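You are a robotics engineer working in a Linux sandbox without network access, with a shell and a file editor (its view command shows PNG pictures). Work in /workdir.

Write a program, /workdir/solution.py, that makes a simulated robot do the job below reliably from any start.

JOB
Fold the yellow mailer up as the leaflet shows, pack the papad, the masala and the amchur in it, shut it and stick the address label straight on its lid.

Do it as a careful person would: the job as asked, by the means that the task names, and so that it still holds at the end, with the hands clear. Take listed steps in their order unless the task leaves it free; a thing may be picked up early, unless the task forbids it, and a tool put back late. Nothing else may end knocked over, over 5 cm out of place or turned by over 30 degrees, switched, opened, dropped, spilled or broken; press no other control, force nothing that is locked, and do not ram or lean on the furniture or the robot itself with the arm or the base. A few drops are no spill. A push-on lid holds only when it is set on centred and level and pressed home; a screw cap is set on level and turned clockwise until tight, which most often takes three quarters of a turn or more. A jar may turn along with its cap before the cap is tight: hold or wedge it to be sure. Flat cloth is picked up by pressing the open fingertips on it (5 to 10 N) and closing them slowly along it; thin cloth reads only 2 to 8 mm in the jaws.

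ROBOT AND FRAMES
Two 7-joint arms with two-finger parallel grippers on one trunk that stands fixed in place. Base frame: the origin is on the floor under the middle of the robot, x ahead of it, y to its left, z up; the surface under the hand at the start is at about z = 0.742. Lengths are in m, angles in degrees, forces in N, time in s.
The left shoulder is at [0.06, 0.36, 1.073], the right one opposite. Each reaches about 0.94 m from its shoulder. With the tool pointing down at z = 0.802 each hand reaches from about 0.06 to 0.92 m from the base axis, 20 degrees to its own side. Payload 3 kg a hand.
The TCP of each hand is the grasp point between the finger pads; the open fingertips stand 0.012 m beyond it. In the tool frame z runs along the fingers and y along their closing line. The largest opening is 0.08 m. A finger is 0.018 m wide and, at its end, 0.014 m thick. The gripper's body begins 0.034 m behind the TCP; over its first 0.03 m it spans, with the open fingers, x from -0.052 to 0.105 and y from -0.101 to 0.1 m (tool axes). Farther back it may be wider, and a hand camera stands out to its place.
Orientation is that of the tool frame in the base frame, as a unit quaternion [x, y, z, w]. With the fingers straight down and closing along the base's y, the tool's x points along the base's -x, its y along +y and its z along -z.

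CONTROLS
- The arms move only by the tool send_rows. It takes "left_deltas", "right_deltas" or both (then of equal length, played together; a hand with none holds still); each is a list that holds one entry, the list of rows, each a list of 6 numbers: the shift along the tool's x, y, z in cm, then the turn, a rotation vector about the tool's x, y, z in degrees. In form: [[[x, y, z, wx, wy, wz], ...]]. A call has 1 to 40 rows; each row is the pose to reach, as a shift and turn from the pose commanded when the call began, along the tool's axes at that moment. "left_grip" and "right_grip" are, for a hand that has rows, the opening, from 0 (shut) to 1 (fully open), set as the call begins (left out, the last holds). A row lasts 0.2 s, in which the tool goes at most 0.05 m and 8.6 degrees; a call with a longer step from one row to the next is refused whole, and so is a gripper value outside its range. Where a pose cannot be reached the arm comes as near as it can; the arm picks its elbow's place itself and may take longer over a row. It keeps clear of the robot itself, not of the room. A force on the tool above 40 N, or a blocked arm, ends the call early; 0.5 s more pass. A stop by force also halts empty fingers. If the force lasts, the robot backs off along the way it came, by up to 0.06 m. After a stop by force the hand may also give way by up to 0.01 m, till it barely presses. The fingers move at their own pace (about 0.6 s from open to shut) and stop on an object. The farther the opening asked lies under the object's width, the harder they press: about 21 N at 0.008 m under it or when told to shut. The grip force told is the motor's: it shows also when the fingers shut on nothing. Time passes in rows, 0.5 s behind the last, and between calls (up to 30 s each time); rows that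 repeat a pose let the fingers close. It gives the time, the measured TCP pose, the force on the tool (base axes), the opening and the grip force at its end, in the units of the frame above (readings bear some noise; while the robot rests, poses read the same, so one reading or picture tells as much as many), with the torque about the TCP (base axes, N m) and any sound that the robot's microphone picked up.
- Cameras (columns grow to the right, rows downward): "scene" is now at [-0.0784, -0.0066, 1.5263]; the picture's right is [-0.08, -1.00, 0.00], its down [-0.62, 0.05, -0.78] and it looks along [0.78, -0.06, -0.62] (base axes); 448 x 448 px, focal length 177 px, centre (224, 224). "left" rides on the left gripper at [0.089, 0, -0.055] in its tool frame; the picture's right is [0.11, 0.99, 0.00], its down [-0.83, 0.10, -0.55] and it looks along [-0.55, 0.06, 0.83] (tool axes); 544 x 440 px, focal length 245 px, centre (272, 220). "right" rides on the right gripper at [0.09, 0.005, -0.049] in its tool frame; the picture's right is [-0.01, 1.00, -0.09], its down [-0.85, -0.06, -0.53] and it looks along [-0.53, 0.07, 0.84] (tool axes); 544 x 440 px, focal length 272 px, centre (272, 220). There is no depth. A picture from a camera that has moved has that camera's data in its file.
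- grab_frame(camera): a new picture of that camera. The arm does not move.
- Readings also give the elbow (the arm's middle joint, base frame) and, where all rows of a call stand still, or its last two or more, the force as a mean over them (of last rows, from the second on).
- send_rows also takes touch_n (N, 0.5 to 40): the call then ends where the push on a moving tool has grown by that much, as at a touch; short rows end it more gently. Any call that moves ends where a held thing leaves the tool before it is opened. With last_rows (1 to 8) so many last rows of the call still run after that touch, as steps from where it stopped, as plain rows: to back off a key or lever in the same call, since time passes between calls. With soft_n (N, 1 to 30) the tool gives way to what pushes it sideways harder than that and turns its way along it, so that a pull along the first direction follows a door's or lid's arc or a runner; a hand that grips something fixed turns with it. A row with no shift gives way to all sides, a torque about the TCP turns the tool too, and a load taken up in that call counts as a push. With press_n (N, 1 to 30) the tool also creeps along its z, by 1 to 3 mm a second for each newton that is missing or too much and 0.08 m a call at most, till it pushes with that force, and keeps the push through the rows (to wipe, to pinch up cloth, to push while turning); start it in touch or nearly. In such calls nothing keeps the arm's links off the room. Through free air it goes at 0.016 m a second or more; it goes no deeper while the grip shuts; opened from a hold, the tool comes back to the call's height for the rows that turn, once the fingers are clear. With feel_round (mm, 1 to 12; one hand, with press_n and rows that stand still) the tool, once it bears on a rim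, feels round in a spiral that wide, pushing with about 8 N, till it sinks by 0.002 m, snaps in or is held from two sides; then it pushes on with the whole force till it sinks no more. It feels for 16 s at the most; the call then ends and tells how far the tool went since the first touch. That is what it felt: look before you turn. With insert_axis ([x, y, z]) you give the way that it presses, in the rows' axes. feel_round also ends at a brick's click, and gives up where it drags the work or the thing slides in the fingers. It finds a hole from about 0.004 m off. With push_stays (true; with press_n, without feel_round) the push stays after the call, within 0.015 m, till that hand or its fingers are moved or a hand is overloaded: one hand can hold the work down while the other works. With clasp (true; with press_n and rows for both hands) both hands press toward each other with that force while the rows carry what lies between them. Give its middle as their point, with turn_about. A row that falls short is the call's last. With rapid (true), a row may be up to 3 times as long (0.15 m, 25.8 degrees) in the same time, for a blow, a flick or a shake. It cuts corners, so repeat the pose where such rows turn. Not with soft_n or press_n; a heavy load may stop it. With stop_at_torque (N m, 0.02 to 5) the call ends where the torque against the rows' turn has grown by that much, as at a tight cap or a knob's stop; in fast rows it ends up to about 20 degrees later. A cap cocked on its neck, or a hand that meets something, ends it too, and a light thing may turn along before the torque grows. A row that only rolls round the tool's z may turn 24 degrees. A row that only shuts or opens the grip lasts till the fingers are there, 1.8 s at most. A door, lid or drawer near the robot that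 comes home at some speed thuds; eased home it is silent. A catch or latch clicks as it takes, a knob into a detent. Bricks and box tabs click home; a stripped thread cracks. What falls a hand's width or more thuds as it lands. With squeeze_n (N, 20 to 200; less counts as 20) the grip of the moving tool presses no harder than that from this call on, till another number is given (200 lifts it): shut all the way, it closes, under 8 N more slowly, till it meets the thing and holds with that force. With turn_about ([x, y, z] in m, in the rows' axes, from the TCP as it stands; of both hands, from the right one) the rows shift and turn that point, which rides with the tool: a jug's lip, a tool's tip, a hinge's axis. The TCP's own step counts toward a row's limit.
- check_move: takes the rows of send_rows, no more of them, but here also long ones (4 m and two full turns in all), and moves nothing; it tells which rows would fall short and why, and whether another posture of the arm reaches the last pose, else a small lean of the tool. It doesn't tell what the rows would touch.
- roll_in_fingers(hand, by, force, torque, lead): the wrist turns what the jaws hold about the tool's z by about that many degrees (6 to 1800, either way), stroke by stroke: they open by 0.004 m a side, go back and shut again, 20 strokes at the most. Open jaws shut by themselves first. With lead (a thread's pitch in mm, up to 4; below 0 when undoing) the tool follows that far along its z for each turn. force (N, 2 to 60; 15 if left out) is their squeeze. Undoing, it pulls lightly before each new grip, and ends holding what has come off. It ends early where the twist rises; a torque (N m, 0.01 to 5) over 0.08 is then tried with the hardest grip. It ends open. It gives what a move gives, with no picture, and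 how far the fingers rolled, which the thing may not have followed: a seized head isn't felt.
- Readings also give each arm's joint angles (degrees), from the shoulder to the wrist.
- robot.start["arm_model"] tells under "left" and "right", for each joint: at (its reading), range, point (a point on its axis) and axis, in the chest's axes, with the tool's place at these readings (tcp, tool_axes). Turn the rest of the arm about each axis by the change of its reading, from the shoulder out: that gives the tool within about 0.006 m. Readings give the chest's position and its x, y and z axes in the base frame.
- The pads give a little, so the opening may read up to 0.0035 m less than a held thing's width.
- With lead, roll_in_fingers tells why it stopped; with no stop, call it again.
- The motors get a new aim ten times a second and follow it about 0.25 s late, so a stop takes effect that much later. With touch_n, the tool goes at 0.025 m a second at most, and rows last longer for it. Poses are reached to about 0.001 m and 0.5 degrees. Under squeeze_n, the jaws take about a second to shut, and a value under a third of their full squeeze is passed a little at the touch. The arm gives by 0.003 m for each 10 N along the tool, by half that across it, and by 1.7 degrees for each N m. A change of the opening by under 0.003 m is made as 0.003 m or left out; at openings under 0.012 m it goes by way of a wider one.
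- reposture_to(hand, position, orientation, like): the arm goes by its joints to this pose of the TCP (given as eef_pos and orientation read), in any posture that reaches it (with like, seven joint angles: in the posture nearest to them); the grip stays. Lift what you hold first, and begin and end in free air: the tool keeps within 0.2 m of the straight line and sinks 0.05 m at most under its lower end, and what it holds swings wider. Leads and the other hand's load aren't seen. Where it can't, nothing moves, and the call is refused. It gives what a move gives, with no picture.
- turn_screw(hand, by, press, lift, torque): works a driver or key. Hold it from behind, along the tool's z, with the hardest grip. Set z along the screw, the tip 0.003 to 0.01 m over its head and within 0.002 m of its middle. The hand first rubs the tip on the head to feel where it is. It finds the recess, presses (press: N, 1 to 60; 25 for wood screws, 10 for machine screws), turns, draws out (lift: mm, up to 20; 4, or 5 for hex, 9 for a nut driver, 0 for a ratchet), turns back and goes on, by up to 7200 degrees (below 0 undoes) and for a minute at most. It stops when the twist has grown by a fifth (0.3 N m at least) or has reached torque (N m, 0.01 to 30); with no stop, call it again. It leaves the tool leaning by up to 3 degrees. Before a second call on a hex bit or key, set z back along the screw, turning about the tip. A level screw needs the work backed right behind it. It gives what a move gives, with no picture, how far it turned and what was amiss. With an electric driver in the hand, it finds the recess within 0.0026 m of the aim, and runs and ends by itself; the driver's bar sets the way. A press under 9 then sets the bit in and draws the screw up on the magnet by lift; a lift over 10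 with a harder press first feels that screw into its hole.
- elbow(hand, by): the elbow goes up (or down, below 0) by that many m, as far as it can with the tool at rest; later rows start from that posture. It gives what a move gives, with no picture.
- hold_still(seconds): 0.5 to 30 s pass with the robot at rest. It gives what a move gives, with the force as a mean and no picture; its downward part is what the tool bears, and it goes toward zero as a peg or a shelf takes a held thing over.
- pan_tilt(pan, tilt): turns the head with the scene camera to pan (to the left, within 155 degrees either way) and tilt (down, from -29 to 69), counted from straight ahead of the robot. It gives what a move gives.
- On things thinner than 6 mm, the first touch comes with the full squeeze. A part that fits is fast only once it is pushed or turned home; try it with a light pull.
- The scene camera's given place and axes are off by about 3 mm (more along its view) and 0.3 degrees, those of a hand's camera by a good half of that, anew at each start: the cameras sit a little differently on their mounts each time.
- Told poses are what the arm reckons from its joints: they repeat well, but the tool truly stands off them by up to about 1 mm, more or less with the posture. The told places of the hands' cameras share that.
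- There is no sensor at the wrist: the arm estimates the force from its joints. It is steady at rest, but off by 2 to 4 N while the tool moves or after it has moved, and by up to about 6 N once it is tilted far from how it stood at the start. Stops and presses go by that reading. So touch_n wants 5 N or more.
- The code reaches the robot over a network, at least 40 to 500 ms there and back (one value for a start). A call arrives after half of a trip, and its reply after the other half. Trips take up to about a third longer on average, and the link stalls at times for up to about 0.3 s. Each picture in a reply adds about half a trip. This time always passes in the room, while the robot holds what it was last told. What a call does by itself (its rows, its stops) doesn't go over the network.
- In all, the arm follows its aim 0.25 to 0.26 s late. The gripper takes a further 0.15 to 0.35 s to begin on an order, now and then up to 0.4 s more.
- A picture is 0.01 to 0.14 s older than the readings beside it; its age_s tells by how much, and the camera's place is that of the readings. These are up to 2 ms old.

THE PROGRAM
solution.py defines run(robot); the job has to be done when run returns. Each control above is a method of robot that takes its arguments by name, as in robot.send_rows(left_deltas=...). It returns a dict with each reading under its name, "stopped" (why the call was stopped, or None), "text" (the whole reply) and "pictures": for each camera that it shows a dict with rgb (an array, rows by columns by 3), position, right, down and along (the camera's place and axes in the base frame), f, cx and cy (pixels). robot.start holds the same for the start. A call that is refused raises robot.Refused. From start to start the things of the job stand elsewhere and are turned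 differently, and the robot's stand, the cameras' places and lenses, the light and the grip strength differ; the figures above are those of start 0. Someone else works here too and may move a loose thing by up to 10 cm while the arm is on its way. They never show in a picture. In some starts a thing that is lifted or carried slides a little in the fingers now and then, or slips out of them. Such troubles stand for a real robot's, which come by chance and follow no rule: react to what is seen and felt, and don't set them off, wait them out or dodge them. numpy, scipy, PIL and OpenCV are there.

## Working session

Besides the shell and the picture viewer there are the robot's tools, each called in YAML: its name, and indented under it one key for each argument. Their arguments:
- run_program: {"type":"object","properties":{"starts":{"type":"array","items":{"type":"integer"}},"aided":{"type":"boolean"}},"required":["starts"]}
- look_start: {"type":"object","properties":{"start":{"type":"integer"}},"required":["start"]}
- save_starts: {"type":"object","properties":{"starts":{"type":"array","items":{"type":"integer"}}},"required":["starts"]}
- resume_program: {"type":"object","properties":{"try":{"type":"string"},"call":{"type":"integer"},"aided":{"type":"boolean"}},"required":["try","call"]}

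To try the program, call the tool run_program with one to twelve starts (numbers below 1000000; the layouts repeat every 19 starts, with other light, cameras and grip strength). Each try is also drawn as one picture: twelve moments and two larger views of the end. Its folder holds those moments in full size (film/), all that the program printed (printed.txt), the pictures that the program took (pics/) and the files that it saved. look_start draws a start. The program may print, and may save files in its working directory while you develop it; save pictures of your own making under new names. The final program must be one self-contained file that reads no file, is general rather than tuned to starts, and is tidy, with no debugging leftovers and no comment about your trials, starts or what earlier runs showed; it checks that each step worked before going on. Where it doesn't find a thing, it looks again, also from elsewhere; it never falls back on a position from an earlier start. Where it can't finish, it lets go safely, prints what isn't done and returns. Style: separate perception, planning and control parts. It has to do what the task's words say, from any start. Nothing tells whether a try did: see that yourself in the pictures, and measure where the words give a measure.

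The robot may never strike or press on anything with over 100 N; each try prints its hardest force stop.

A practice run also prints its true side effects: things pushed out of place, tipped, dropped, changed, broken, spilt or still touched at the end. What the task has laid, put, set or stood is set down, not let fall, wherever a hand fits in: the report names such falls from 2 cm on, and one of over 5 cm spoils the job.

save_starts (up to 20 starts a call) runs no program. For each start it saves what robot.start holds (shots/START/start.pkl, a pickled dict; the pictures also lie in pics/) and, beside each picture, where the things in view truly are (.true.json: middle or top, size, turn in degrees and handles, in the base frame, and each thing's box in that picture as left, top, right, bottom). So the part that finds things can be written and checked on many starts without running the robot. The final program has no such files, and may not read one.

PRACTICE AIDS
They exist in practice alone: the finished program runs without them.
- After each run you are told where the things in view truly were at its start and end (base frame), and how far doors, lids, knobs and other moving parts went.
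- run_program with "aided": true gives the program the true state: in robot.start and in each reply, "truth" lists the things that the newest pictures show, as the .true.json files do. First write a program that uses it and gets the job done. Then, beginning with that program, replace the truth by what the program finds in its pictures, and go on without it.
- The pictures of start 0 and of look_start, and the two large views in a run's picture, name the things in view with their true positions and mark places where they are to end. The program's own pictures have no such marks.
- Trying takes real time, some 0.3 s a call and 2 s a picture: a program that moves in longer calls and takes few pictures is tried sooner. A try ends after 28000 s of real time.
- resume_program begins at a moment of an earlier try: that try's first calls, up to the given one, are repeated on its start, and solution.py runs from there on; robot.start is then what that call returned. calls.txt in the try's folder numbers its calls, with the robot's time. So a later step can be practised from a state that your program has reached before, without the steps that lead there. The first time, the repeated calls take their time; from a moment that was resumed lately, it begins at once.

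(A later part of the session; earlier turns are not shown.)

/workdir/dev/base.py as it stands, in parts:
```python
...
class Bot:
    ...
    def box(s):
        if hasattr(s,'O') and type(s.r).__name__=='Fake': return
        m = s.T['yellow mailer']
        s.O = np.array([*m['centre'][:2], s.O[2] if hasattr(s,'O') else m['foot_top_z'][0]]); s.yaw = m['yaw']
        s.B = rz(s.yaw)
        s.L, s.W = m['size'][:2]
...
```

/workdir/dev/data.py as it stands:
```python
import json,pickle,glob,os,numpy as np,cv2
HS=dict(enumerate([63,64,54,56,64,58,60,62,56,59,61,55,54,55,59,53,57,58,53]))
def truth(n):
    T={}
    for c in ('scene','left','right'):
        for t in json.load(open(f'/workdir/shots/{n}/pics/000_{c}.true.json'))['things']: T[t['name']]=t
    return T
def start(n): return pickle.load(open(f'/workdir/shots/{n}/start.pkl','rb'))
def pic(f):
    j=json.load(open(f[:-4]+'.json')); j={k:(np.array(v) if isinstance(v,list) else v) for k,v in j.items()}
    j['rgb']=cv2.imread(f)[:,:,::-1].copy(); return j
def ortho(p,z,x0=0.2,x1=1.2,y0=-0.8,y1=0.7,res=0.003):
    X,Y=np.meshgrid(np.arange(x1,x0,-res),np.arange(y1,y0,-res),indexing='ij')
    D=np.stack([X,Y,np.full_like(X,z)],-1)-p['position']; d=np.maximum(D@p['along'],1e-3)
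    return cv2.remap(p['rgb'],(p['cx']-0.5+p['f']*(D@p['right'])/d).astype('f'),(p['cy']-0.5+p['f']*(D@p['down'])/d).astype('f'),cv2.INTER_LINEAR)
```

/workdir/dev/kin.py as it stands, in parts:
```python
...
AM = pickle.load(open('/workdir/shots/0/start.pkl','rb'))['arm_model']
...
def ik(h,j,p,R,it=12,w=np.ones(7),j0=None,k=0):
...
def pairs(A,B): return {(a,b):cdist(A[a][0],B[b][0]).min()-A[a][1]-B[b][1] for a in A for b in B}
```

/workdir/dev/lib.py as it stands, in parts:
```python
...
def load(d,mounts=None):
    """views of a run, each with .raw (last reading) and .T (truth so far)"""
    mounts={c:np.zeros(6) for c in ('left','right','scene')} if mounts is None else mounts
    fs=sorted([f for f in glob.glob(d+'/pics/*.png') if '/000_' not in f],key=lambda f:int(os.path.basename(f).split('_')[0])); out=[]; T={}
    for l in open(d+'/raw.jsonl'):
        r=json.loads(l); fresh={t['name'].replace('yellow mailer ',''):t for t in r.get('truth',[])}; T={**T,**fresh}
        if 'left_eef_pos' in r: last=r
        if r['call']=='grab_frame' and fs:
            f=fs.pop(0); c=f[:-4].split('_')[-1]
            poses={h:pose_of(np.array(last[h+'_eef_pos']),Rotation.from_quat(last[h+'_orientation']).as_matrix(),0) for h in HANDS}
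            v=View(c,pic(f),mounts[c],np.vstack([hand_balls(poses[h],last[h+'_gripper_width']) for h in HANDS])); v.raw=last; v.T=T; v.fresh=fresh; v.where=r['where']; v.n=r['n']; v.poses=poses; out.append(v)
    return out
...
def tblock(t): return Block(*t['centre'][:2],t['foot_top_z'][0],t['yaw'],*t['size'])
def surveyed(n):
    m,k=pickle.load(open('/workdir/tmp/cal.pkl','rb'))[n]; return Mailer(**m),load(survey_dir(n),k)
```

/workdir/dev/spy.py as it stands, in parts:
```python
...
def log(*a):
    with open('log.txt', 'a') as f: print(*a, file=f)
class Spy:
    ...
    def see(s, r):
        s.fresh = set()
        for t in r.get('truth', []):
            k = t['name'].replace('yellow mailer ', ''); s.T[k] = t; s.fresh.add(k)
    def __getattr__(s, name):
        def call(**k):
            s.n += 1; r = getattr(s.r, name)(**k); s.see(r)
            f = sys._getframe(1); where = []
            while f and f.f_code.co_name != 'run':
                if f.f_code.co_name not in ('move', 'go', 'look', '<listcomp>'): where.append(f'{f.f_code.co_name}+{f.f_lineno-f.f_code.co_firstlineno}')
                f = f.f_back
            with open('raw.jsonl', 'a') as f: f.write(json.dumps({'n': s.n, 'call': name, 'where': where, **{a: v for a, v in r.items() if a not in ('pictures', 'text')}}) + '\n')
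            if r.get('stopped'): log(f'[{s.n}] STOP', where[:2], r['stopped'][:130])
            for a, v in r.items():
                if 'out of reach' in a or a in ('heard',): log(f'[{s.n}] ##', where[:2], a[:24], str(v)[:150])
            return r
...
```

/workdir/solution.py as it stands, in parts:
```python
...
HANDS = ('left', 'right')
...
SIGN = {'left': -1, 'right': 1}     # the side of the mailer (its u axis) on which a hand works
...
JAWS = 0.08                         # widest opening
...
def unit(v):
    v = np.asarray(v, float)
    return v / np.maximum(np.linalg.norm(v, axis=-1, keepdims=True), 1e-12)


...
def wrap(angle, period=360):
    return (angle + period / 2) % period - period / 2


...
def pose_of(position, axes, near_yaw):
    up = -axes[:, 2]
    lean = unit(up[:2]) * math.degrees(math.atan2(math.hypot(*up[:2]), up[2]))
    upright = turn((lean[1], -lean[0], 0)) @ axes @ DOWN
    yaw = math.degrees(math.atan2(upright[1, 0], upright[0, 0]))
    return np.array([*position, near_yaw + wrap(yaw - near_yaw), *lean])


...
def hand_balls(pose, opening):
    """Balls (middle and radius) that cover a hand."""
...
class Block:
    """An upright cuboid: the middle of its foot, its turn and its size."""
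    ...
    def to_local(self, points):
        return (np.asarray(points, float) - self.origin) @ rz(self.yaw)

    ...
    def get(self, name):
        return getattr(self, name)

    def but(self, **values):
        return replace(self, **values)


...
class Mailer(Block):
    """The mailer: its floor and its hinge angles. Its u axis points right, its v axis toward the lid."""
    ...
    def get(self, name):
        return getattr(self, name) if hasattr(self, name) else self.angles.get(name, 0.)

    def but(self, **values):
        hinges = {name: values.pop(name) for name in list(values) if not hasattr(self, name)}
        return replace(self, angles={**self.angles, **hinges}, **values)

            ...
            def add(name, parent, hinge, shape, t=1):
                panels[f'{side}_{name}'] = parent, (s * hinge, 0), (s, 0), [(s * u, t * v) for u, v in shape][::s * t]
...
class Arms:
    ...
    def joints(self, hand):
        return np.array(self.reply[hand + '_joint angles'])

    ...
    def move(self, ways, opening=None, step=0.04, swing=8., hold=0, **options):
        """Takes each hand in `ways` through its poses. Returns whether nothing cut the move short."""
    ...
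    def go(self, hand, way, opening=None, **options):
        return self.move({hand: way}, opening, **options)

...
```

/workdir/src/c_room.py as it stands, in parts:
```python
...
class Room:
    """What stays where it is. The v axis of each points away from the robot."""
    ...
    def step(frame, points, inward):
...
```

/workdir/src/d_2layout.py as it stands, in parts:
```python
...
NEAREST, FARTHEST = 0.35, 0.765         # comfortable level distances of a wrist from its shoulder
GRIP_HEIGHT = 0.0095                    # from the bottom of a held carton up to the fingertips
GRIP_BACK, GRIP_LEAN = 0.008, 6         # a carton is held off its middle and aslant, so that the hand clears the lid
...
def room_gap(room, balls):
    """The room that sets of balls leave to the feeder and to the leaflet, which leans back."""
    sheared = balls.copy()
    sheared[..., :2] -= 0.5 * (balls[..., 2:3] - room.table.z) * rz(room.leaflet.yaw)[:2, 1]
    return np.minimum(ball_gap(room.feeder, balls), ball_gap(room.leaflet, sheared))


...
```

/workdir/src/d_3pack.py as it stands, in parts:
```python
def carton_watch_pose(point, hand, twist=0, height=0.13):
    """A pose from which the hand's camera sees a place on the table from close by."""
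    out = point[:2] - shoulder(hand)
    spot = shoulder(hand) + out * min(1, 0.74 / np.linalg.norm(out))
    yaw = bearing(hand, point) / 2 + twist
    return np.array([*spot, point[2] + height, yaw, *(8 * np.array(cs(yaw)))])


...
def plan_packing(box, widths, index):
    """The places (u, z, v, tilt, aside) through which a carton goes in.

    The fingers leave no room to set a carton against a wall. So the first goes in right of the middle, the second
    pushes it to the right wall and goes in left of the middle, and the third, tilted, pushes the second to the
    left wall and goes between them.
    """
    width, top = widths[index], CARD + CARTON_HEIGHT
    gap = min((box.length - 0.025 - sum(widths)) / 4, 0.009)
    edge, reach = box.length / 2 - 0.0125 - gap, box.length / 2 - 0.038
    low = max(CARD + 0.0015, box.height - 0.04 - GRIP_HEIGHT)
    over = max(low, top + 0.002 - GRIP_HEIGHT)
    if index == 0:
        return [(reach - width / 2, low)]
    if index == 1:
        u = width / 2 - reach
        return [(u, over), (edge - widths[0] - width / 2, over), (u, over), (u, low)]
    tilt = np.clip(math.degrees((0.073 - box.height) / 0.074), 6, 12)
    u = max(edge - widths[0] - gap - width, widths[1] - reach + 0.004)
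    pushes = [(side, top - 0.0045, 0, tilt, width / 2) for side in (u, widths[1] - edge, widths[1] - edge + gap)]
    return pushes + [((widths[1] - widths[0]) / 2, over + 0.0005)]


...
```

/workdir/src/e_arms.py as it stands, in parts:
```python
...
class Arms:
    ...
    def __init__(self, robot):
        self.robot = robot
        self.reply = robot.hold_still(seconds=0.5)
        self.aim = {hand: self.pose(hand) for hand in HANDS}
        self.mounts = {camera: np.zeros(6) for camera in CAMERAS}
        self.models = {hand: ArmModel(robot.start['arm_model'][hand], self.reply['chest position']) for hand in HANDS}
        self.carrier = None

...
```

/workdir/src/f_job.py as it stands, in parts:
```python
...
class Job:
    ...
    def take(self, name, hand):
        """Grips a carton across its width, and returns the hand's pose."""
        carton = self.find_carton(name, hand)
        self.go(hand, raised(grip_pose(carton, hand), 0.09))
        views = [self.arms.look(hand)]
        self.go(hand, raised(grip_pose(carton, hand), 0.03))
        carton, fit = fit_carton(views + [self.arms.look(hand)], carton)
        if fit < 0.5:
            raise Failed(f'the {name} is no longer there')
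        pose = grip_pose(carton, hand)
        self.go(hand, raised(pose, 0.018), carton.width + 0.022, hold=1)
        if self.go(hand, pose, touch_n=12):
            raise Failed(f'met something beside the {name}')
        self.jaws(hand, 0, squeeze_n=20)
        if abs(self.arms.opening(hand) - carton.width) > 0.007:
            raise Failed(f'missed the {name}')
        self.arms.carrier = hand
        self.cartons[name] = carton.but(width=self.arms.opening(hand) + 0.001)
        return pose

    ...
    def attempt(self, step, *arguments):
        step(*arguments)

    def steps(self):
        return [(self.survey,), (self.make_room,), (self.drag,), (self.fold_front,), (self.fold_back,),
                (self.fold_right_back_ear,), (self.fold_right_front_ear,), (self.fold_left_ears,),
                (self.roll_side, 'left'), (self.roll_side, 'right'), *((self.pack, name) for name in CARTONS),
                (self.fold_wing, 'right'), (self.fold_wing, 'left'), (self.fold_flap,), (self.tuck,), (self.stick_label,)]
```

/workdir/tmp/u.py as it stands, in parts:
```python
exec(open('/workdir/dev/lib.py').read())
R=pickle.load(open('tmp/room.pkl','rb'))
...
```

```bash
cd /workdir && cat > dev/x_job.py <<'E'
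ANGLE={'front wall':'front','back wall':'back','lid':'lid','tuck flap':'flap'}
for h_ in HANDS: ANGLE.update({f'{h_} {a}':f'{h_}_{b}' for a,b in (('outer wall','outer'),('wall top','rim'),('inner wall','inner'),('front ear','front_ear'),('back ear','back_ear'),('lid wing','wing'))})
def short(k): return ''.join(w[0] for w in k.split('_')) if '_' in k else k[:2]
class Dev(Job):
    def track(s,**e):
        prior=s.box; n=s.robot.n
        try: super().track(**e)
        finally:
            with open('tracks.pkl','ab') as f: pickle.dump((n,s.robot.n,vars(prior),e,vars(s.box),{k:v.copy() for k,v in s.arms.mounts.items()}),f)
        T=s.robot.T; b=s.box
        if 'yellow mailer' in T:
            m=T['yellow mailer']; t=b.but(x=m['centre'][0],y=m['centre'][1],yaw=m['yaw'],**{ANGLE[k]:T[k]['now'] for k in ANGLE if k in T and T[k]['n']>n})
            d=(b.to_local(t.origin)*1000)[:2]
            log(f'[{s.robot.n}]',sys._getframe(1).f_code.co_name,f'{d[0]:.1f},{d[1]:.1f},{wrap(t.yaw-b.yaw):.1f}',*(['tilt',m['tilt']] if m['tilt'] else []),*[f'{short(k)}={t.get(k):.0f}/{b.get(k):.0f}' for k in t.angles if k in e or abs(t.get(k)-b.get(k))>4])
            if TRUTH: s.box=t
        else:
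            d=(prior.to_local(b.origin)*1000)[:2]
            log(f'[{s.robot.n}]',sys._getframe(1).f_code.co_name,f'moved {d[0]:.1f},{d[1]:.1f},{wrap(b.yaw-prior.yaw):.1f}',*[f'{short(k)}={b.get(k):.0f}' for k in b.angles if k in e or abs(prior.get(k)-b.get(k))>4])
        return s.box
    def feel_edge(s,*a):
        r=super().feel_edge(*a); log(f'  edge {r*1000:.1f}'); return r
    def feel_table(s,*a):
        r=super().feel_table(*a); log(f'  table {r*1000:.1f}'); return r
    def save(s,i):
        if s.box: pickle.dump(dict(box=vars(s.box),room=[vars(b) for b in vars(s.room).values()],label=vars(s.label),cartons={k:vars(c) for k,c in s.cartons.items()},mounts=s.arms.mounts,station=getattr(s,'station',None)),open(f'state{i}.pkl','wb'))
    def restore(s,f):
        d=pickle.load(open(f,'rb')); s.box=Mailer(**d['box']); s.room=Room(*[Block(**b) for b in d['room']]); s.label=Block(**d['label']); s.cartons={k:Block(**c) for k,c in d['cartons'].items()}; s.station=d['station']
        for k in d['mounts']: s.arms.mounts[k][:]=d['mounts'][k]
def run(robot):
    import traceback
    robot=Spy(robot); job=Dev(robot)
    if FIRST: job.restore(f'/workdir/runs/{FROM}/state{FIRST}.pkl')
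    try:
        for i,(step,*a) in list(enumerate(job.steps()))[FIRST:LAST]:
            job.save(i); log(f'== {i} @{robot.n} t={job.arms.reply["time"]:.0f}',step.__name__,*a); job.attempt(step,*a)
        job.save(i+1); log(f'== {i+1} @{robot.n} t={job.arms.reply["time"]:.0f} END')
    except Failed as e: log('FAILED',e)
    except Exception: log(traceback.format_exc())
E
python3 - <<'E'
p='/workdir/dev/spy.py'; s=open(p).read()
s=s.replace("s.T[k] = t; s.fresh.add(k)","s.T[k] = {**t, 'n': s.n}; s.fresh.add(k)")
s=s.replace("r['stopped'][:130]","r['stopped'][8:75]").replace("('move', 'go', 'look', '<listcomp>')","('move', 'go', 'look', '<listcomp>', 'nudge', 'jaws', 'attempt')")
open(p,'w').write(s)
E
cat > dev/mk.sh <<'E'
#!/bin/bash
# mk.sh TRUTH FIRST LAST FROM
cd /workdir; (cat src/[a-f]_*.py dev/spy.py; echo "TRUTH,FIRST,LAST,FROM=${1:-0},${2:-0},${3:-99},'$4'"; cat dev/x_job.py) > solution.py; python3 -m py_compile solution.py
E
cat > dev/dry2.py <<'E'
"""dry run of the new code: dry2.py starts..."""
exec(open('/workdir/dev/lib.py').read())
for f in sorted(glob.glob('/workdir/src/[ef]_*.py')): exec(compile(open(f).read(),f,'exec'))
import kin
def slab_gap(slabs,P):
    out={}
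    for k,(o,half) in slabs.items():
        n=unit(half); e=np.roll(o,-1,0)-o; w=unit(np.cross(e,n)); side=((P[:,None]-o)*w).sum(-1).max(1)
        out[k]=np.hypot(np.maximum(side,0),np.maximum(np.abs((P-o[0])@n)-0.0015,0)).min()
    return out
class Fake:
    class Refused(Exception): pass
    def __init__(s,n):
        s.start=start(n); s.j={h:np.array(s.start[h+'_joint angles']) for h in HANDS}
        s.p={h:(np.array(s.start[h+'_eef_pos']),Rotation.from_quat(s.start[h+'_orientation']).as_matrix()) for h in HANDS}
        s.w={h:0.08 for h in HANDS}; s.n=s.t=0; s.bad={}
    def reply(s):
        r={'stopped':None,'time':s.t,'heard':1,'chest position':s.start['chest position']}
        for h in HANDS: r.update({h+'_eef_pos':s.p[h][0],h+'_orientation':Rotation.from_matrix(s.p[h][1]).as_quat(),h+'_force':[0,0,25],h+'_gripper_width':s.w[h],h+'_joint angles':s.j[h]})
        return r
    def hold_still(s,seconds): s.t+=seconds; return s.reply()
    def pan_tilt(s,**k): return s.reply()
    def grab_frame(s,camera): return s.start
    def reposture_to(s,hand,position,orientation,like):
        s.p[hand]=np.array(position),Rotation.from_quat(orientation).as_matrix(); s.j[hand]=np.array(like); return s.reply()
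    def note(s,k,v):
        f=sys._getframe(2); w=[]
        while f.f_code.co_name!='attempt' and f.f_back: w.append(f); f=f.f_back
        f=w[-1]; d=s.bad.setdefault(f'{f.f_code.co_name}+{f.f_lineno-f.f_code.co_firstlineno}',{}); d[k]=min(d.get(k,999),round(v))
    def send_rows(s,**a):
        s.n+=1; hs=[h for h in HANDS if h+'_deltas' in a]; p0=dict(s.p); N=len(a[hs[0]+'_deltas'][0]); s.t+=N*0.2+0.8; job=s.job
        for h in hs: s.w[h]=0.04 if a.get('squeeze_n')==20 else a.get(h+'_grip',s.w[h]/0.08)*0.08
        slabs={k:v for k,v in job.box.slabs().items() if v[0][:,2].max()>job.box.z+0.02}
        for i in range(N):
            for h in hs:
                row=np.array(a[h+'_deltas'][0][i]); p,R=p0[h]; s.p[h]=(p+R@row[:3]/100,R@Rotation.from_rotvec(np.radians(row[3:])).as_matrix())
                j,e=kin.ik(h,s.j[h],*s.p[h],it=30)
                if e>0.002: s.note(h[0]+' REACH',-e*1000)
                else: s.j[h]=j
                rg=np.array(kin.AM[h]['range']); m=np.minimum(s.j[h]-rg[:,0],rg[:,1]-s.j[h])
                if m.min()<3: s.note(f'{h[0]} j{m.argmin()+1}',m.min())
            if i%2==0 or i==N-1:
                parts={h:kin.parts(h,s.j[h],s.w[h]) for h in HANDS}
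                if np.linalg.norm(s.p['left'][0]-s.p['right'][0])<0.4:
                    d=kin.pairs(parts['left'],parts['right']); k=min(d,key=d.get)
                    if d[k]<0.008: s.note('-'.join(k),d[k]*1000)
                for h in hs:
                    B=hand_balls(pose_of(*s.p[h],0),s.w[h]); g=room_gap(job.room,B)
                    if g<0.005: s.note(h[0]+' room',g*1000)
                    for name,(P,r) in parts[h].items():
                        if name=='fing' and (a[h+'_deltas'][0][i]==a[h+'_deltas'][0][i-1] or np.linalg.norm(np.subtract(a[h+'_deltas'][0][i],a[h+'_deltas'][0][max(i-1,0)])[:3])<2.0) or name[:2] in('l5','l6'): continue
                        for k,g in slab_gap(slabs,P).items():
                            if g-r<(0.008 if name=='fing' else 0.002): s.note(f'{h[0]} {name}/{k}',(g-r)*1000)
        r=s.reply(); return r
class Dry(Job):
    def survey(s):
        n=s.n; s.box=Mailer(**pickle.load(open('/workdir/tmp/cal.pkl','rb'))[n][0]); tb,lf,fd,s.label=[Block(**b) for b in pickle.load(open('/workdir/tmp/room.pkl','rb'))[n]]; s.room=Room(tb,lf,fd)
        s.cartons={k:tblock(truth(n)[k]) for k in CARTONS}; c=s.box.origin
        s.arms.move({h:np.array([min(c[0],0.6),c[1]-SIGN[h]*0.35,c[2]+0.26,0,15,0]) for h in HANDS})
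    def track(s,**e): s.box=s.box.but(**e); s.views=[]; return s.box
    def find_carton(s,name,hand): s.go(hand,carton_watch_pose(s.cartons[name].origin,hand,0,0.14),JAWS); return s.cartons[name]
    def feel_edge(s,hand,f): s.go(hand,f(0)); return 0
exec(open('/workdir/dev/dry_stubs.py').read())
for n in map(int,sys.argv[1:]):
    r=Fake(n); job=r.job=Dry(r); job.n=n
    try:
        for step,*a in job.steps(): job.attempt(step,*a)
    except Failed as e: print('FAILED',e)
    print(f'== {n} t{r.t:.0f} calls {r.n}',np.round(job.station,2).tolist())
    for k,d in r.bad.items(): print(' ',k,'; '.join(f'{a} {b}' for a,b in d.items())[:200])
E
cat > dev/dry_stubs.py <<'E'
def fit_carton(v,c): return c,1
def fit_edges(m,*a,**k): return m,{'a':[1]*99}
E
time python3 dev/dry2.py 3
```

```text
== 3 t630 calls 219 [0.55, 0.07, -60.0]
  fold_back+11 l body/left_wing -2
  fold_right_back_ear+3 l box/left_back_ear 0; l pilot/lid 2; l pilot/left_wing 2
  fold_left_ears+4 l j7 0; l REACH -305
  pack+10 l body/left_outer 0; l body/left_rim -2; l body/left_inner 0
  pack+13 l body/left_outer 0; l body/left_rim -2; l body/left_inner 2
  fold_wing+6 r box/right_wing 0; l j7 0; l box/left_wing 0
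  fold_wing+8 r box/right_wing 0; l j7 0; l box/left_wing 0
  fold_flap+6 r body/flap -10
  fold_flap+9 r body/flap -10
  tuck+5 r body/flap -10; r box/flap 1; r body/lid -4; r belly/flap -3
  tuck+6 r body/lid -10; r body/flap -10; r belly/flap -14; r belly/lid -12; r l7/flap -2
  tuck+7 r body/lid -10; r body/flap -10; r belly/lid -13; r belly/flap -14
  tuck+8 r body/flap -4
  tuck+10 r body/lid -10; r body/flap -10; r belly/flap -14; r belly/lid -14; r l7/flap -2
  tuck+12 r body/lid -10; r body/flap -10; r belly/lid -14; r belly/flap -14; r fing/flap 2
  tuck+13 r fing/flap 6
  stick_label+29 r j5 2; r REACH -26
real	0m18.718s
user	0m17.965s
sys	0m0.522s
```

```bash
cd /workdir && python3 - <<'E'
p='src/d_3pack.py'; s=open(p).read()
s=s.replace("gap = min((box.length - 0.025 - sum(widths)) / 4, 0.009)","gap = min((box.length - 0.025 - sum(widths)) / 4, 0.007)")
s=s.replace("tilt = np.clip(math.degrees((0.073 - box.height) / 0.074), 6, 12)","tilt = np.clip(math.degrees((0.0695 - box.height) / 0.075), 0, 9.5)")
open(p,'w').write(s)
p='src/d_2layout.py'; s=open(p).read()
s=s.replace("GRIP_HEIGHT = 0.0095","GRIP_HEIGHT = 0.0105")
open(p,'w').write(s)
E
dev/mk.sh 1
```

```text
(no output)
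```

run_program:
  starts: [3,14,1,0]
  aided: true

```text
start 3: the program ran to its end; ended at 416 s after 187 calls; force stops 1, the hardest at 40 N; side effects: parcel front is still touched; parcel left side is still touched; parcel left inner is still touched; parcel left roll is still touched; picture: runs/064_start3/film.png
truly, at the start (base frame, m): yellow mailer middle [0.543, 0.049, 0.739], turned -89.0 degrees; papad middle [0.458, 0.416, 0.747], turned 4.0 degrees; yellow mailer inside top [0.547, 0.049, 0.74], turned -89.0 degrees; masala middle [0.639, 0.458, 0.747], turned 0.0 degrees; amchur middle [0.612, 0.359, 0.747], turned 178.0 degrees; address label middle [0.703, -0.347, 0.813], turned -51.0 degrees; yellow mailer right inner wall middle [0.546, -0.129, 0.739], turned to -0.0 degrees (shut 90.0, open 0.0); yellow mailer right wall top middle [0.546, -0.098, 0.739], turned to -0.0 degrees (shut 90.0, open 0.0); yellow mailer right outer wall middle [0.545, -0.067, 0.739], turned to -0.0 degrees (shut 90.0, open 0.0); yellow mailer right back ear middle [0.624, -0.058, 0.739], turned to 0.0 degrees (shut 90.0, open 0.0); yellow mailer right front ear middle [0.466, -0.06, 0.739], turned to -0.0 degrees (shut 90.0, open 0.0); yellow mailer right lid wing middle [0.705, -0.046, 0.739], turned to 0.0 degrees (shut 90.0, open 0.0); yellow mailer back wall middle [0.624, 0.05, 0.739], turned to -0.0 degrees (shut 90.0, open 0.0); yellow mailer front wall middle [0.463, 0.048, 0.739], turned to 0.0 degrees (shut 90.0, open 0.0); yellow mailer lid middle [0.703, 0.052, 0.739], turned to -0.0 degrees (shut 90.0, open 0.0); label feeder middle [0.738, -0.319, 0.775], turned -51.0 degrees
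truly, at the end (base frame, m): yellow mailer middle [0.548, 0.078, 0.739], turned -58.0 degrees; papad middle [0.458, 0.416, 0.747], turned 4.0 degrees; masala middle [0.639, 0.458, 0.747], turned 0.0 degrees; amchur middle [0.612, 0.359, 0.747], turned 178.0 degrees; address label middle [0.703, -0.347, 0.813], turned -51.0 degrees; yellow mailer left front ear middle [0.475, 0.133, 0.767], turned to 89.6 degrees (shut 90.0, open 0.0); yellow mailer left outer wall middle [0.501, 0.153, 0.767], turned to 90.1 degrees (shut 90.0, open 0.0); yellow mailer left inner wall middle [0.505, 0.147, 0.77], turned to 113.6 degrees (shut 90.0, open 0.0); yellow mailer right front ear middle [0.567, -0.015, 0.767], turned to 81.8 degrees (shut 90.0, open 0.0); yellow mailer left wall top middle [0.503, 0.15, 0.796], turned to 66.0 degrees (shut 90.0, open 0.0); yellow mailer left back ear middle [0.532, 0.168, 0.769], turned to 89.6 degrees (shut 90.0, open 0.0); yellow mailer right outer wall middle [0.609, -0.021, 0.739], turned to 0.4 degrees (shut 90.0, open 0.0); yellow mailer right back ear middle [0.624, 0.02, 0.768], turned to 80.3 degrees (shut 90.0, open 0.0); yellow mailer right wall top middle [0.626, -0.048, 0.739], turned to -0.2 degrees (shut 90.0, open 0.0); yellow mailer front wall middle [0.501, 0.048, 0.766], turned to 84.4 degrees (shut 90.0, open 0.0); yellow mailer right inner wall middle [0.642, -0.074, 0.74], turned to 0.1 degrees (shut 90.0, open 0.0)
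truly, parts that move: yellow mailer right inner wall turns from 90 (shut) to 0 (open) degrees: -0 at the start, -0 to 0.7 on the way, 0.1 at the end; yellow mailer right wall top turns from 90 (shut) to 0 (open) degrees: -0 at the start, -0.2 to 0.4 on the way, -0.2 at the end; yellow mailer right outer wall turns from 90 (shut) to 0 (open) degrees: -0 at the start, -1.4 to 0.4 on the way, 0.4 at the end; yellow mailer right back ear turns from 90 (shut) to 0 (open) degrees: 0 at the start, -6.7 to 136.3 on the way, 80.3 at the end; yellow mailer right front ear turns from 90 (shut) to 0 (open) degrees: -0 at the start, -1.1 to 138.6 on the way, 81.8 at the end; yellow mailer right lid wing turns from 90 (shut) to 0 (open) degrees: 0 at the start, 0 to 0 on the way, 0 at the end; yellow mailer back wall turns from 90 (shut) to 0 (open) degrees: -0 at the start, -0 to 81.7 on the way, 81 at the end; yellow mailer front wall turns from 90 (shut) to 0 (open) degrees: 0 at the start, 0 to 138.7 on the way, 84.4 at the end

start 14: the program ran to its end; ended at 144 s after 72 calls; force stops 0; side effects: none; picture: runs/064_start14/film.png
truly, at the start (base frame, m): yellow mailer middle [0.519, 0.13, 0.75], turned -119.0 degrees; papad middle [0.534, 0.441, 0.757], turned -22.0 degrees; yellow mailer inside top [0.523, 0.128, 0.752], turned -119.0 degrees; masala middle [0.685, 0.381, 0.759], turned 148.0 degrees; amchur middle [0.445, 0.396, 0.758], turned -7.0 degrees; address label middle [0.748, -0.248, 0.824], turned -48.0 degrees; yellow mailer left front ear middle [0.501, 0.266, 0.75], turned to -0.0 degrees (shut 90.0, open 0.0); yellow mailer right back ear middle [0.536, -0.006, 0.75], turned to 0.0 degrees (shut 90.0, open 0.0); yellow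 mailer right lid wing middle [0.614, -0.039, 0.75], turned to 0.0 degrees (shut 90.0, open 0.0); yellow mailer left wall top middle [0.594, 0.265, 0.75], turned to -0.0 degrees (shut 90.0, open 0.0); yellow mailer left inner wall middle [0.61, 0.293, 0.75], turned to -0.0 degrees (shut 90.0, open 0.0); yellow mailer left outer wall middle [0.578, 0.235, 0.75], turned to -0.0 degrees (shut 90.0, open 0.0); yellow mailer front wall middle [0.446, 0.17, 0.75], turned to 0.0 degrees (shut 90.0, open 0.0); yellow mailer back wall middle [0.592, 0.089, 0.75], turned to -0.0 degrees (shut 90.0, open 0.0); yellow mailer lid middle [0.663, 0.05, 0.75], turned to -0.0 degrees (shut 90.0, open 0.0); yellow mailer right outer wall middle [0.46, 0.025, 0.75], turned to -0.0 degrees (shut 90.0, open 0.0)
truly, at the end (base frame, m): yellow mailer middle [0.516, -0.056, 0.75], turned -73.0 degrees; papad middle [0.534, 0.441, 0.757], turned -22.0 degrees; yellow mailer inside top [0.52, -0.055, 0.752], turned -73.0 degrees; masala middle [0.685, 0.381, 0.759], turned 148.0 degrees; amchur middle [0.445, 0.396, 0.758], turned -7.0 degrees; address label middle [0.748, -0.248, 0.824], turned -48.0 degrees; yellow mailer left lid wing middle [0.645, 0.089, 0.75], turned to 0.0 degrees (shut 90.0, open 0.0); yellow mailer left back ear middle [0.562, 0.073, 0.75], turned to 0.0 degrees (shut 90.0, open 0.0); yellow mailer right front ear middle [0.484, -0.181, 0.775], turned to 0.0 degrees (shut 90.0, open 0.0); yellow mailer right inner wall middle [0.571, -0.235, 0.751], turned to 0.0 degrees (shut 90.0, open 0.0); yellow mailer left inner wall middle [0.462, 0.122, 0.75], turned to -0.0 degrees (shut 90.0, open 0.0); yellow mailer right wall top middle [0.561, -0.204, 0.751], turned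 to 0.1 degrees (shut 90.0, open 0.0); yellow mailer left wall top middle [0.471, 0.091, 0.75], turned to 0.1 degrees (shut 90.0, open 0.0); yellow mailer right outer wall middle [0.551, -0.172, 0.75], turned to 0.2 degrees (shut 90.0, open 0.0); yellow mailer left outer wall middle [0.481, 0.059, 0.75], turned to -0.0 degrees (shut 90.0, open 0.0); yellow mailer lid middle [0.674, -0.008, 0.75], turned to -0.0 degrees (shut 90.0, open 0.0)
truly, parts that move: yellow mailer left front ear turns from 90 (shut) to 0 (open) degrees: -0 at the start, -0 to -0 on the way, 0 at the end; yellow mailer right back ear turns from 90 (shut) to 0 (open) degrees: 0 at the start, 0 to 0.1 on the way, 0.1 at the end; yellow mailer right lid wing turns from 90 (shut) to 0 (open) degrees: 0 at the start, 0 to 0 on the way, 0 at the end; yellow mailer left wall top turns from 90 (shut) to 0 (open) degrees: -0 at the start, -0 to 0.1 on the way, 0.1 at the end; yellow mailer left inner wall turns from 90 (shut) to 0 (open) degrees: -0 at the start, -0 to -0 on the way, -0 at the end; yellow mailer left outer wall turns from 90 (shut) to 0 (open) degrees: -0 at the start, -0 to 0.1 on the way, -0 at the end; yellow mailer front wall turns from 90 (shut) to 0 (open) degrees: 0 at the start, 0 to 104 on the way, 60.6 at the end; yellow mailer back wall turns from 90 (shut) to 0 (open) degrees: -0 at the start, -0 to 0.1 on the way, -0 at the end

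start 1: the program ran to its end; ended at 799 s after 406 calls; force stops 0; side effects: none; picture: runs/064_start1/film.png
truly, at the start (base frame, m): yellow mailer middle [0.55, -0.05, 0.743], turned -104.0 degrees; papad middle [0.538, 0.202, 0.75], turned 65.0 degrees; yellow mailer inside top [0.555, -0.051, 0.744], turned -104.0 degrees; masala middle [0.59, 0.313, 0.751], turned -50.0 degrees; amchur middle [0.7, 0.273, 0.751], turned 118.0 degrees; address label middle [0.724, -0.361, 0.817], turned -104.0 degrees; yellow mailer right back ear middle [0.606, -0.176, 0.743], turned to 0.0 degrees (shut 90.0, open 0.0); yellow mailer right wall top middle [0.512, -0.2, 0.743], turned to -0.0 degrees (shut 90.0, open 0.0); yellow mailer right inner wall middle [0.504, -0.233, 0.743], turned to -0.0 degrees (shut 90.0, open 0.0); yellow mailer right lid wing middle [0.692, -0.189, 0.743], turned to 0.0 degrees (shut 90.0, open 0.0); yellow mailer right outer wall middle [0.521, -0.166, 0.743], turned to -0.0 degrees (shut 90.0, open 0.0); yellow mailer back wall middle [0.634, -0.071, 0.743], turned to -0.0 degrees (shut 90.0, open 0.0); label feeder middle [0.768, -0.372, 0.779], turned -104.0 degrees; yellow mailer lid middle [0.716, -0.092, 0.743], turned to -0.0 degrees (shut 90.0, open 0.0); yellow mailer right front ear middle [0.442, -0.135, 0.743], turned to -0.0 degrees (shut 90.0, open 0.0); yellow mailer left inner wall middle [0.597, 0.133, 0.743], turned to -0.0 degrees (shut 90.0, open 0.0)
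truly, at the end (base frame, m): yellow mailer middle [0.647, 0.067, 0.743], turned -68.0 degrees; papad middle [0.667, 0.025, 0.753], turned -159.0 degrees; yellow mailer inside top [0.651, 0.068, 0.744], turned -68.0 degrees; masala middle [0.63, 0.112, 0.754], turned 21.0 degrees; amchur middle [0.648, 0.066, 0.754], turned -159.0 degrees; address label middle [0.724, -0.361, 0.817], turned -104.0 degrees; yellow mailer tuck flap middle [0.625, 0.058, 0.894], turned to 72.9 degrees (shut 90.0, open 0.0); yellow mailer left lid wing middle [0.626, 0.14, 0.842], turned to 92.4 degrees (shut 90.0, open 0.0); yellow mailer right lid wing middle [0.683, -0.001, 0.842], turned to 91.8 degrees (shut 90.0, open 0.0); yellow mailer left wall top middle [0.615, 0.145, 0.806], turned to 84.1 degrees (shut 90.0, open 0.0); yellow mailer right wall top middle [0.679, -0.012, 0.807], turned to 80.9 degrees (shut 90.0, open 0.0); yellow mailer lid middle [0.674, 0.078, 0.853], turned to 27.5 degrees (shut 90.0, open 0.0); yellow mailer left outer wall middle [0.614, 0.148, 0.775], turned to 89.6 degrees (shut 90.0, open 0.0); yellow mailer left inner wall middle [0.616, 0.142, 0.776], turned to 95.2 degrees (shut 90.0, open 0.0); yellow mailer front wall middle [0.597, 0.046, 0.774], turned to 90.6 degrees (shut 90.0, open 0.0); yellow mailer right outer wall middle [0.681, -0.015, 0.775], turned to 89.6 degrees (shut 90.0, open 0.0)
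truly, parts that move: yellow mailer right back ear turns from 90 (shut) to 0 (open) degrees: 0 at the start, -6.6 to 136.8 on the way, 89.5 at the end; yellow mailer right wall top turns from 90 (shut) to 0 (open) degrees: -0 at the start, -0.2 to 81 on the way, 80.9 at the end; yellow mailer right inner wall turns from 90 (shut) to 0 (open) degrees: -0 at the start, -0 to 132.6 on the way, 98.4 at the end; yellow mailer right lid wing turns from 90 (shut) to 0 (open) degrees: 0 at the start, 0 to 154.9 on the way, 91.8 at the end; yellow mailer right outer wall turns from 90 (shut) to 0 (open) degrees: -0 at the start, -1.2 to 90.5 on the way, 89.6 at the end; yellow mailer back wall turns from 90 (shut) to 0 (open) degrees: -0 at the start, -0 to 91.1 on the way, 90.6 at the end; yellow mailer lid turns from 90 (shut) to 0 (open) degrees: -0 at the start, -0 to 56.8 on the way, 27.5 at the end; yellow mailer right front ear turns from 90 (shut) to 0 (open) degrees: -0 at the start, -11.4 to 139.1 on the way, 89.5 at the end

start 0: the program ran to its end; ended at 514 s after 264 calls; force stops 1, the hardest at 45 N; side effects: parcel right side is still touched; parcel right inner is still touched; parcel right roll is still touched; picture: runs/064_start0/film.png
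truly, at the start (base frame, m): yellow mailer middle [0.52, -0.26, 0.744], turned -100.0 degrees; papad middle [0.598, 0.066, 0.751], turned 90.0 degrees; yellow mailer inside top [0.524, -0.261, 0.745], turned -100.0 degrees; masala middle [0.574, 0.168, 0.752], turned -62.0 degrees; amchur middle [0.802, -0.16, 0.753], turned -111.0 degrees; address label middle [0.692, -0.547, 0.818], turned -119.0 degrees; yellow mailer right back ear middle [0.58, -0.388, 0.744], turned to 0.0 degrees (shut 90.0, open 0.0); yellow mailer right outer wall middle [0.497, -0.384, 0.744], turned to -0.0 degrees (shut 90.0, open 0.0); yellow mailer right wall top middle [0.491, -0.419, 0.744], turned to -0.0 degrees (shut 90.0, open 0.0); yellow mailer right inner wall middle [0.485, -0.452, 0.744], turned to -0.0 degrees (shut 90.0, open 0.0); yellow mailer back wall middle [0.603, -0.276, 0.744], turned to -0.0 degrees (shut 90.0, open 0.0); yellow mailer right lid wing middle [0.665, -0.395, 0.744], turned to 0.0 degrees (shut 90.0, open 0.0); yellow mailer right front ear middle [0.418, -0.358, 0.744], turned to -0.0 degrees (shut 90.0, open 0.0); yellow mailer lid middle [0.683, -0.291, 0.744], turned to -0.0 degrees (shut 90.0, open 0.0); yellow mailer front wall middle [0.438, -0.245, 0.744], turned to -0.0 degrees (shut 90.0, open 0.0); yellow mailer left inner wall middle [0.555, -0.069, 0.744], turned to -0.0 degrees (shut 90.0, open 0.0)
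truly, at the end (base frame, m): yellow mailer middle [0.598, -0.033, 0.744], turned -67.0 degrees; papad middle [0.846, -0.328, 0.751], turned -8.0 degrees; yellow mailer inside top [0.601, -0.032, 0.746], turned -67.0 degrees; masala middle [0.611, -0.459, 0.752], turned -144.0 degrees; amchur middle [0.812, -0.413, 0.753], turned 173.0 degrees; address label middle [0.692, -0.547, 0.818], turned -119.0 degrees; yellow mailer right front ear middle [0.606, -0.128, 0.774], turned to 90.0 degrees (shut 90.0, open 0.0); yellow mailer right inner wall middle [0.631, -0.111, 0.781], turned to 124.2 degrees (shut 90.0, open 0.0); yellow mailer right outer wall middle [0.635, -0.12, 0.776], turned to 90.4 degrees (shut 90.0, open 0.0); yellow mailer right wall top middle [0.634, -0.117, 0.809], turned to 48.1 degrees (shut 90.0, open 0.0); yellow mailer right back ear middle [0.661, -0.105, 0.774], turned to 90.0 degrees (shut 90.0, open 0.0); yellow mailer front wall middle [0.549, -0.054, 0.775], turned to 90.0 degrees (shut 90.0, open 0.0); yellow mailer right lid wing middle [0.688, -0.11, 0.858], turned to 0.0 degrees (shut 90.0, open 0.0); yellow mailer back wall middle [0.647, -0.012, 0.776], turned to 88.5 degrees (shut 90.0, open 0.0); yellow mailer lid middle [0.646, -0.012, 0.858], turned to 2.6 degrees (shut 90.0, open 0.0); yellow mailer left lid wing middle [0.605, 0.086, 0.858], turned to -0.5 degrees (shut 90.0, open 0.0)
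truly, parts that move: yellow mailer right back ear turns from 90 (shut) to 0 (open) degrees: 0 at the start, -7.3 to 134.8 on the way, 90 at the end; yellow mailer right outer wall turns from 90 (shut) to 0 (open) degrees: -0 at the start, -1.4 to 90.5 on the way, 90.4 at the end; yellow mailer right wall top turns from 90 (shut) to 0 (open) degrees: -0 at the start, -0.2 to 48.6 on the way, 48.1 at the end; yellow mailer right inner wall turns from 90 (shut) to 0 (open) degrees: -0 at the start, -0 to 133.2 on the way, 124.2 at the end; yellow mailer back wall turns from 90 (shut) to 0 (open) degrees: -0 at the start, -0 to 88.5 on the way, 88.5 at the end; yellow mailer right lid wing turns from 90 (shut) to 0 (open) degrees: 0 at the start, 0 to 0 on the way, 0 at the end; yellow mailer right front ear turns from 90 (shut) to 0 (open) degrees: -0 at the start, -1.2 to 138.5 on the way, 90 at the end; yellow mailer lid turns from 90 (shut) to 0 (open) degrees: -0 at the start, -1.7 to 11.7 on the way, 2.6 at the end
```

```bash
cd /workdir; cat runs/064_start1/log.txt | cut -c1-170; for n in 3 0; do echo "#### $n"; grep -v "^==\|table" runs/064_start$n/log.txt | cut -c1-170; done; echo "### 14"; cat runs/064_start14/log.txt | cut -c1-200
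```

```text
== 0 @1 t=1 survey
[24] STOP ['survey+23'] in row 13 (right hand): the force on the tool changed by as much as
== 1 @26 t=48 make_room
== 2 @53 t=102 drag
[63] drag 3.0,2.9,-1.9
[73] drag 0.3,0.5,-0.9
== 3 @73 t=142 fold_front
  table -0.3
  edge 0.4
[85] fold_front -1.0,0.3,1.0 fr=11/12
[97] fold_front 1.6,1.6,1.0 fr=82/82
== 4 @97 t=199 fold_back
  table -0.5
  edge -0.1
[110] fold_back -0.3,-0.9,0.0 ba=42/42 li=1/2
[121] fold_back -0.3,-0.9,1.0 ba=82/82 li=4/4
== 5 @121 t=275 fold_right_back_ear
[127] fold_right_back_ear 0.0,0.0,0.0
[135] fold_ear 0.4,0.9,0.0 rbe=81/81
[139] fold_right_back_ear 0.0,0.0,0.0
== 6 @139 t=308 fold_right_front_ear
[149] fold_right_front_ear 0.0,0.0,0.0
[157] fold_ear 0.9,-0.4,0.0 rfe=81/81
[161] fold_right_front_ear -0.9,0.4,0.0
== 7 @161 t=343 fold_left_ears
[171] fold_ear 1.1,2.8,-1.0 lbe=79/81
[179] fold_ear 0.0,0.0,1.0 lfe=81/81
[183] fold_left_ears -0.4,-0.9,0.0
== 8 @183 t=395 roll_side left
[194] roll_side 0.0,0.0,0.0
  table -0.5
  edge -0.3
[217] ## ['lock+10', 'roll_side+17'] heard click
[224] roll_side -4.5,-0.4,1.0 fr=89/89 lo=90/90 lr=84/90 li=95/90 lfe=90/90 lbe=90/90 ba=88/88
== 9 @224 t=465 roll_side right
[235] roll_side 0.7,1.9,0.0
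  table -0.5
  edge 0.2
[249] STOP ['lock+7', 'roll_side+17'] in row 5 (right hand): the held thing left the tool; the commanded 
[253] STOP ['lock+10', 'roll_side+17'] in row 1 (right hand): the held thing left the tool; the commanded 
[254] ## ['lock+10', 'roll_side+17'] heard click
[261] roll_side 6.1,1.8,-1.0 fr=89/89 ro=90/90 rr=81/90 ri=98/90 rfe=90/90 ba=88/88 rbe=90/90
== 10 @261 t=524 pack papad
[276] pack 0.0,0.0,0.0
[283] pack 0.0,0.0,0.0
== 11 @284 t=564 pack masala
[299] pack 0.0,0.0,0.0
[307] pack 1.3,0.6,-1.0
== 12 @308 t=605 pack amchur
[323] pack 0.0,0.0,0.0
[331] pack 0.0,0.0,0.0
== 13 @332 t=648 fold_wing right
[342] fold_wing 0.3,0.9,0.0
[352] fold_wing 0.3,0.9,0.0 rw=92/90
== 14 @352 t=687 fold_wing left
[363] fold_wing 0.8,5.0,3.0
[373] fold_wing -0.5,1.3,0.0 lw=92/90
== 15 @373 t=728 fold_flap
[383] fold_flap 1.3,0.5,-1.0
[386] ## ['fold_flap+6'] right hand out of reach, row 27 (row 27: the arm would meet the other arm; short by 0.007 m and 3.0 degrees)
[388] ## ['fold_flap+9'] right hand out of reach, row 1 (row 1: the arm would meet the other arm; short by 0.003 m and 1.0 degrees)
[392] fold_flap -0.6,1.3,0.0 li=25/9 fl=122/76
== 16 @392 t=767 tuck
[406] tuck -12.1,100.9,0.0 li=28/90 fl=73/90
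FAILED the lid stands at 28 degrees only
#### 3
[16] STOP ['survey+23'] in row 12 (left hand): the force on the tool changed by as much as 
[36] drag -0.6,0.2,-3.6
[46] drag -0.6,0.2,-0.8
  edge -0.6
[58] fold_front 0.9,-0.5,1.0 fr=9/12
[70] fold_front 0.5,0.9,1.0 fr=82/82
  edge 2.6
[84] fold_back 0.0,0.0,0.0 ba=34/42 li=1/2
[95] fold_back -1.0,-1.7,1.0 ba=82/82 li=4/4
[101] fold_right_back_ear 0.9,-0.5,0.0
[109] fold_ear -0.3,1.4,0.0 rbe=81/81
[113] fold_right_back_ear 0.9,-0.5,0.0
[123] fold_right_front_ear 0.0,0.0,0.0
[131] fold_ear 0.0,0.0,0.0 rfe=82/81
[135] fold_right_front_ear -0.9,0.5,0.0
[145] fold_ear 0.7,3.1,0.0 lbe=81/81
[153] fold_ear 0.0,0.0,0.0 lfe=81/81
[157] fold_left_ears -0.5,-0.9,0.0
[167] roll_side 0.0,0.0,0.0
  edge 0.5
[185] STOP ['lock+7', 'roll_side+17'] in row 4 (left hand): the held thing left the tool; the commanded p
[187] STOP ['lock+10', 'roll_side+17'] in row 6 (left hand): the force on the tool passed its limit at 40 
FAILED stopped in row 6 (left hand): the force on the tool passed its limit at 40 N (the readings are from after the stop); the commanded pose is now the measured one
#### 0
[24] STOP ['survey+23'] in row 12 (right hand): the force on the tool changed by as much as
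[76] drag 15.6,-12.9,-2.4
[86] drag 0.9,-1.7,-0.9
  edge 0.4
[98] fold_front 0.3,1.0,1.0 fr=4/12
[110] fold_front -0.3,2.2,2.0 fr=82/82
  edge 0.2
[123] fold_back 0.0,0.0,0.0 ba=42/42 li=1/2
[134] fold_back 0.6,-1.3,1.0 ba=82/82 li=4/4
[140] fold_right_back_ear 0.0,0.0,0.0
[148] fold_ear 0.4,0.9,0.0 rbe=81/81
[152] fold_right_back_ear -0.4,-0.9,0.0
[162] fold_right_front_ear 0.4,0.9,0.0
[170] fold_ear 0.4,0.9,0.0 rfe=81/81
[174] fold_right_front_ear 0.0,0.0,0.0
[184] fold_ear 0.2,3.2,-1.0 lbe=79/81
[192] fold_ear 0.0,0.0,1.0 lfe=78/81
[196] fold_left_ears -0.4,-0.9,0.0
[207] roll_side 0.0,0.0,0.0
  edge 1.9
[233] ## ['lock+10', 'roll_side+17'] heard click
[240] roll_side -2.2,-0.2,1.0 fr=89/89 lo=90/90 lr=83/90 li=97/90 lfe=89/90 lbe=89/90 ba=88/88
[250] roll_side 0.4,0.9,0.0
  edge 1.3
[264] STOP ['lock+5', 'roll_side+17'] in row 5 (right hand): the force on the tool passed its limit at 45
FAILED stopped in row 5 (right hand): the force on the tool passed its limit at 45 N (the readings are from after the stop); the commanded pose is now the measured one
### 14
== 0 @1 t=1 survey
[16] STOP ['survey+23'] in row 11 (left hand): the force on the tool changed by as much as 
== 1 @26 t=44 make_room
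== 2 @26 t=44 drag
[37] drag -12.1,3.1,1.6
[47] drag -2.3,0.9,-0.2
== 3 @47 t=92 fold_front
  table -2.0
  edge 2.5
[60] fold_front -0.5,2.2,1.0 fr=11/12
[65] ## ['fold_front+12'] right hand out of reach, row 23 (row 23: the arm would meet the other arm; short by 0.004 m and 0.0 degrees)
[67] ## ['fold_front+14'] right hand out of reach, row 1 (row 1: the arm would meet the other arm; short by 0.009 m and 0.0 degrees)
[72] fold_front 1.7,2.6,2.0 fr=61/82
FAILED the front stands at 61 degrees only
```

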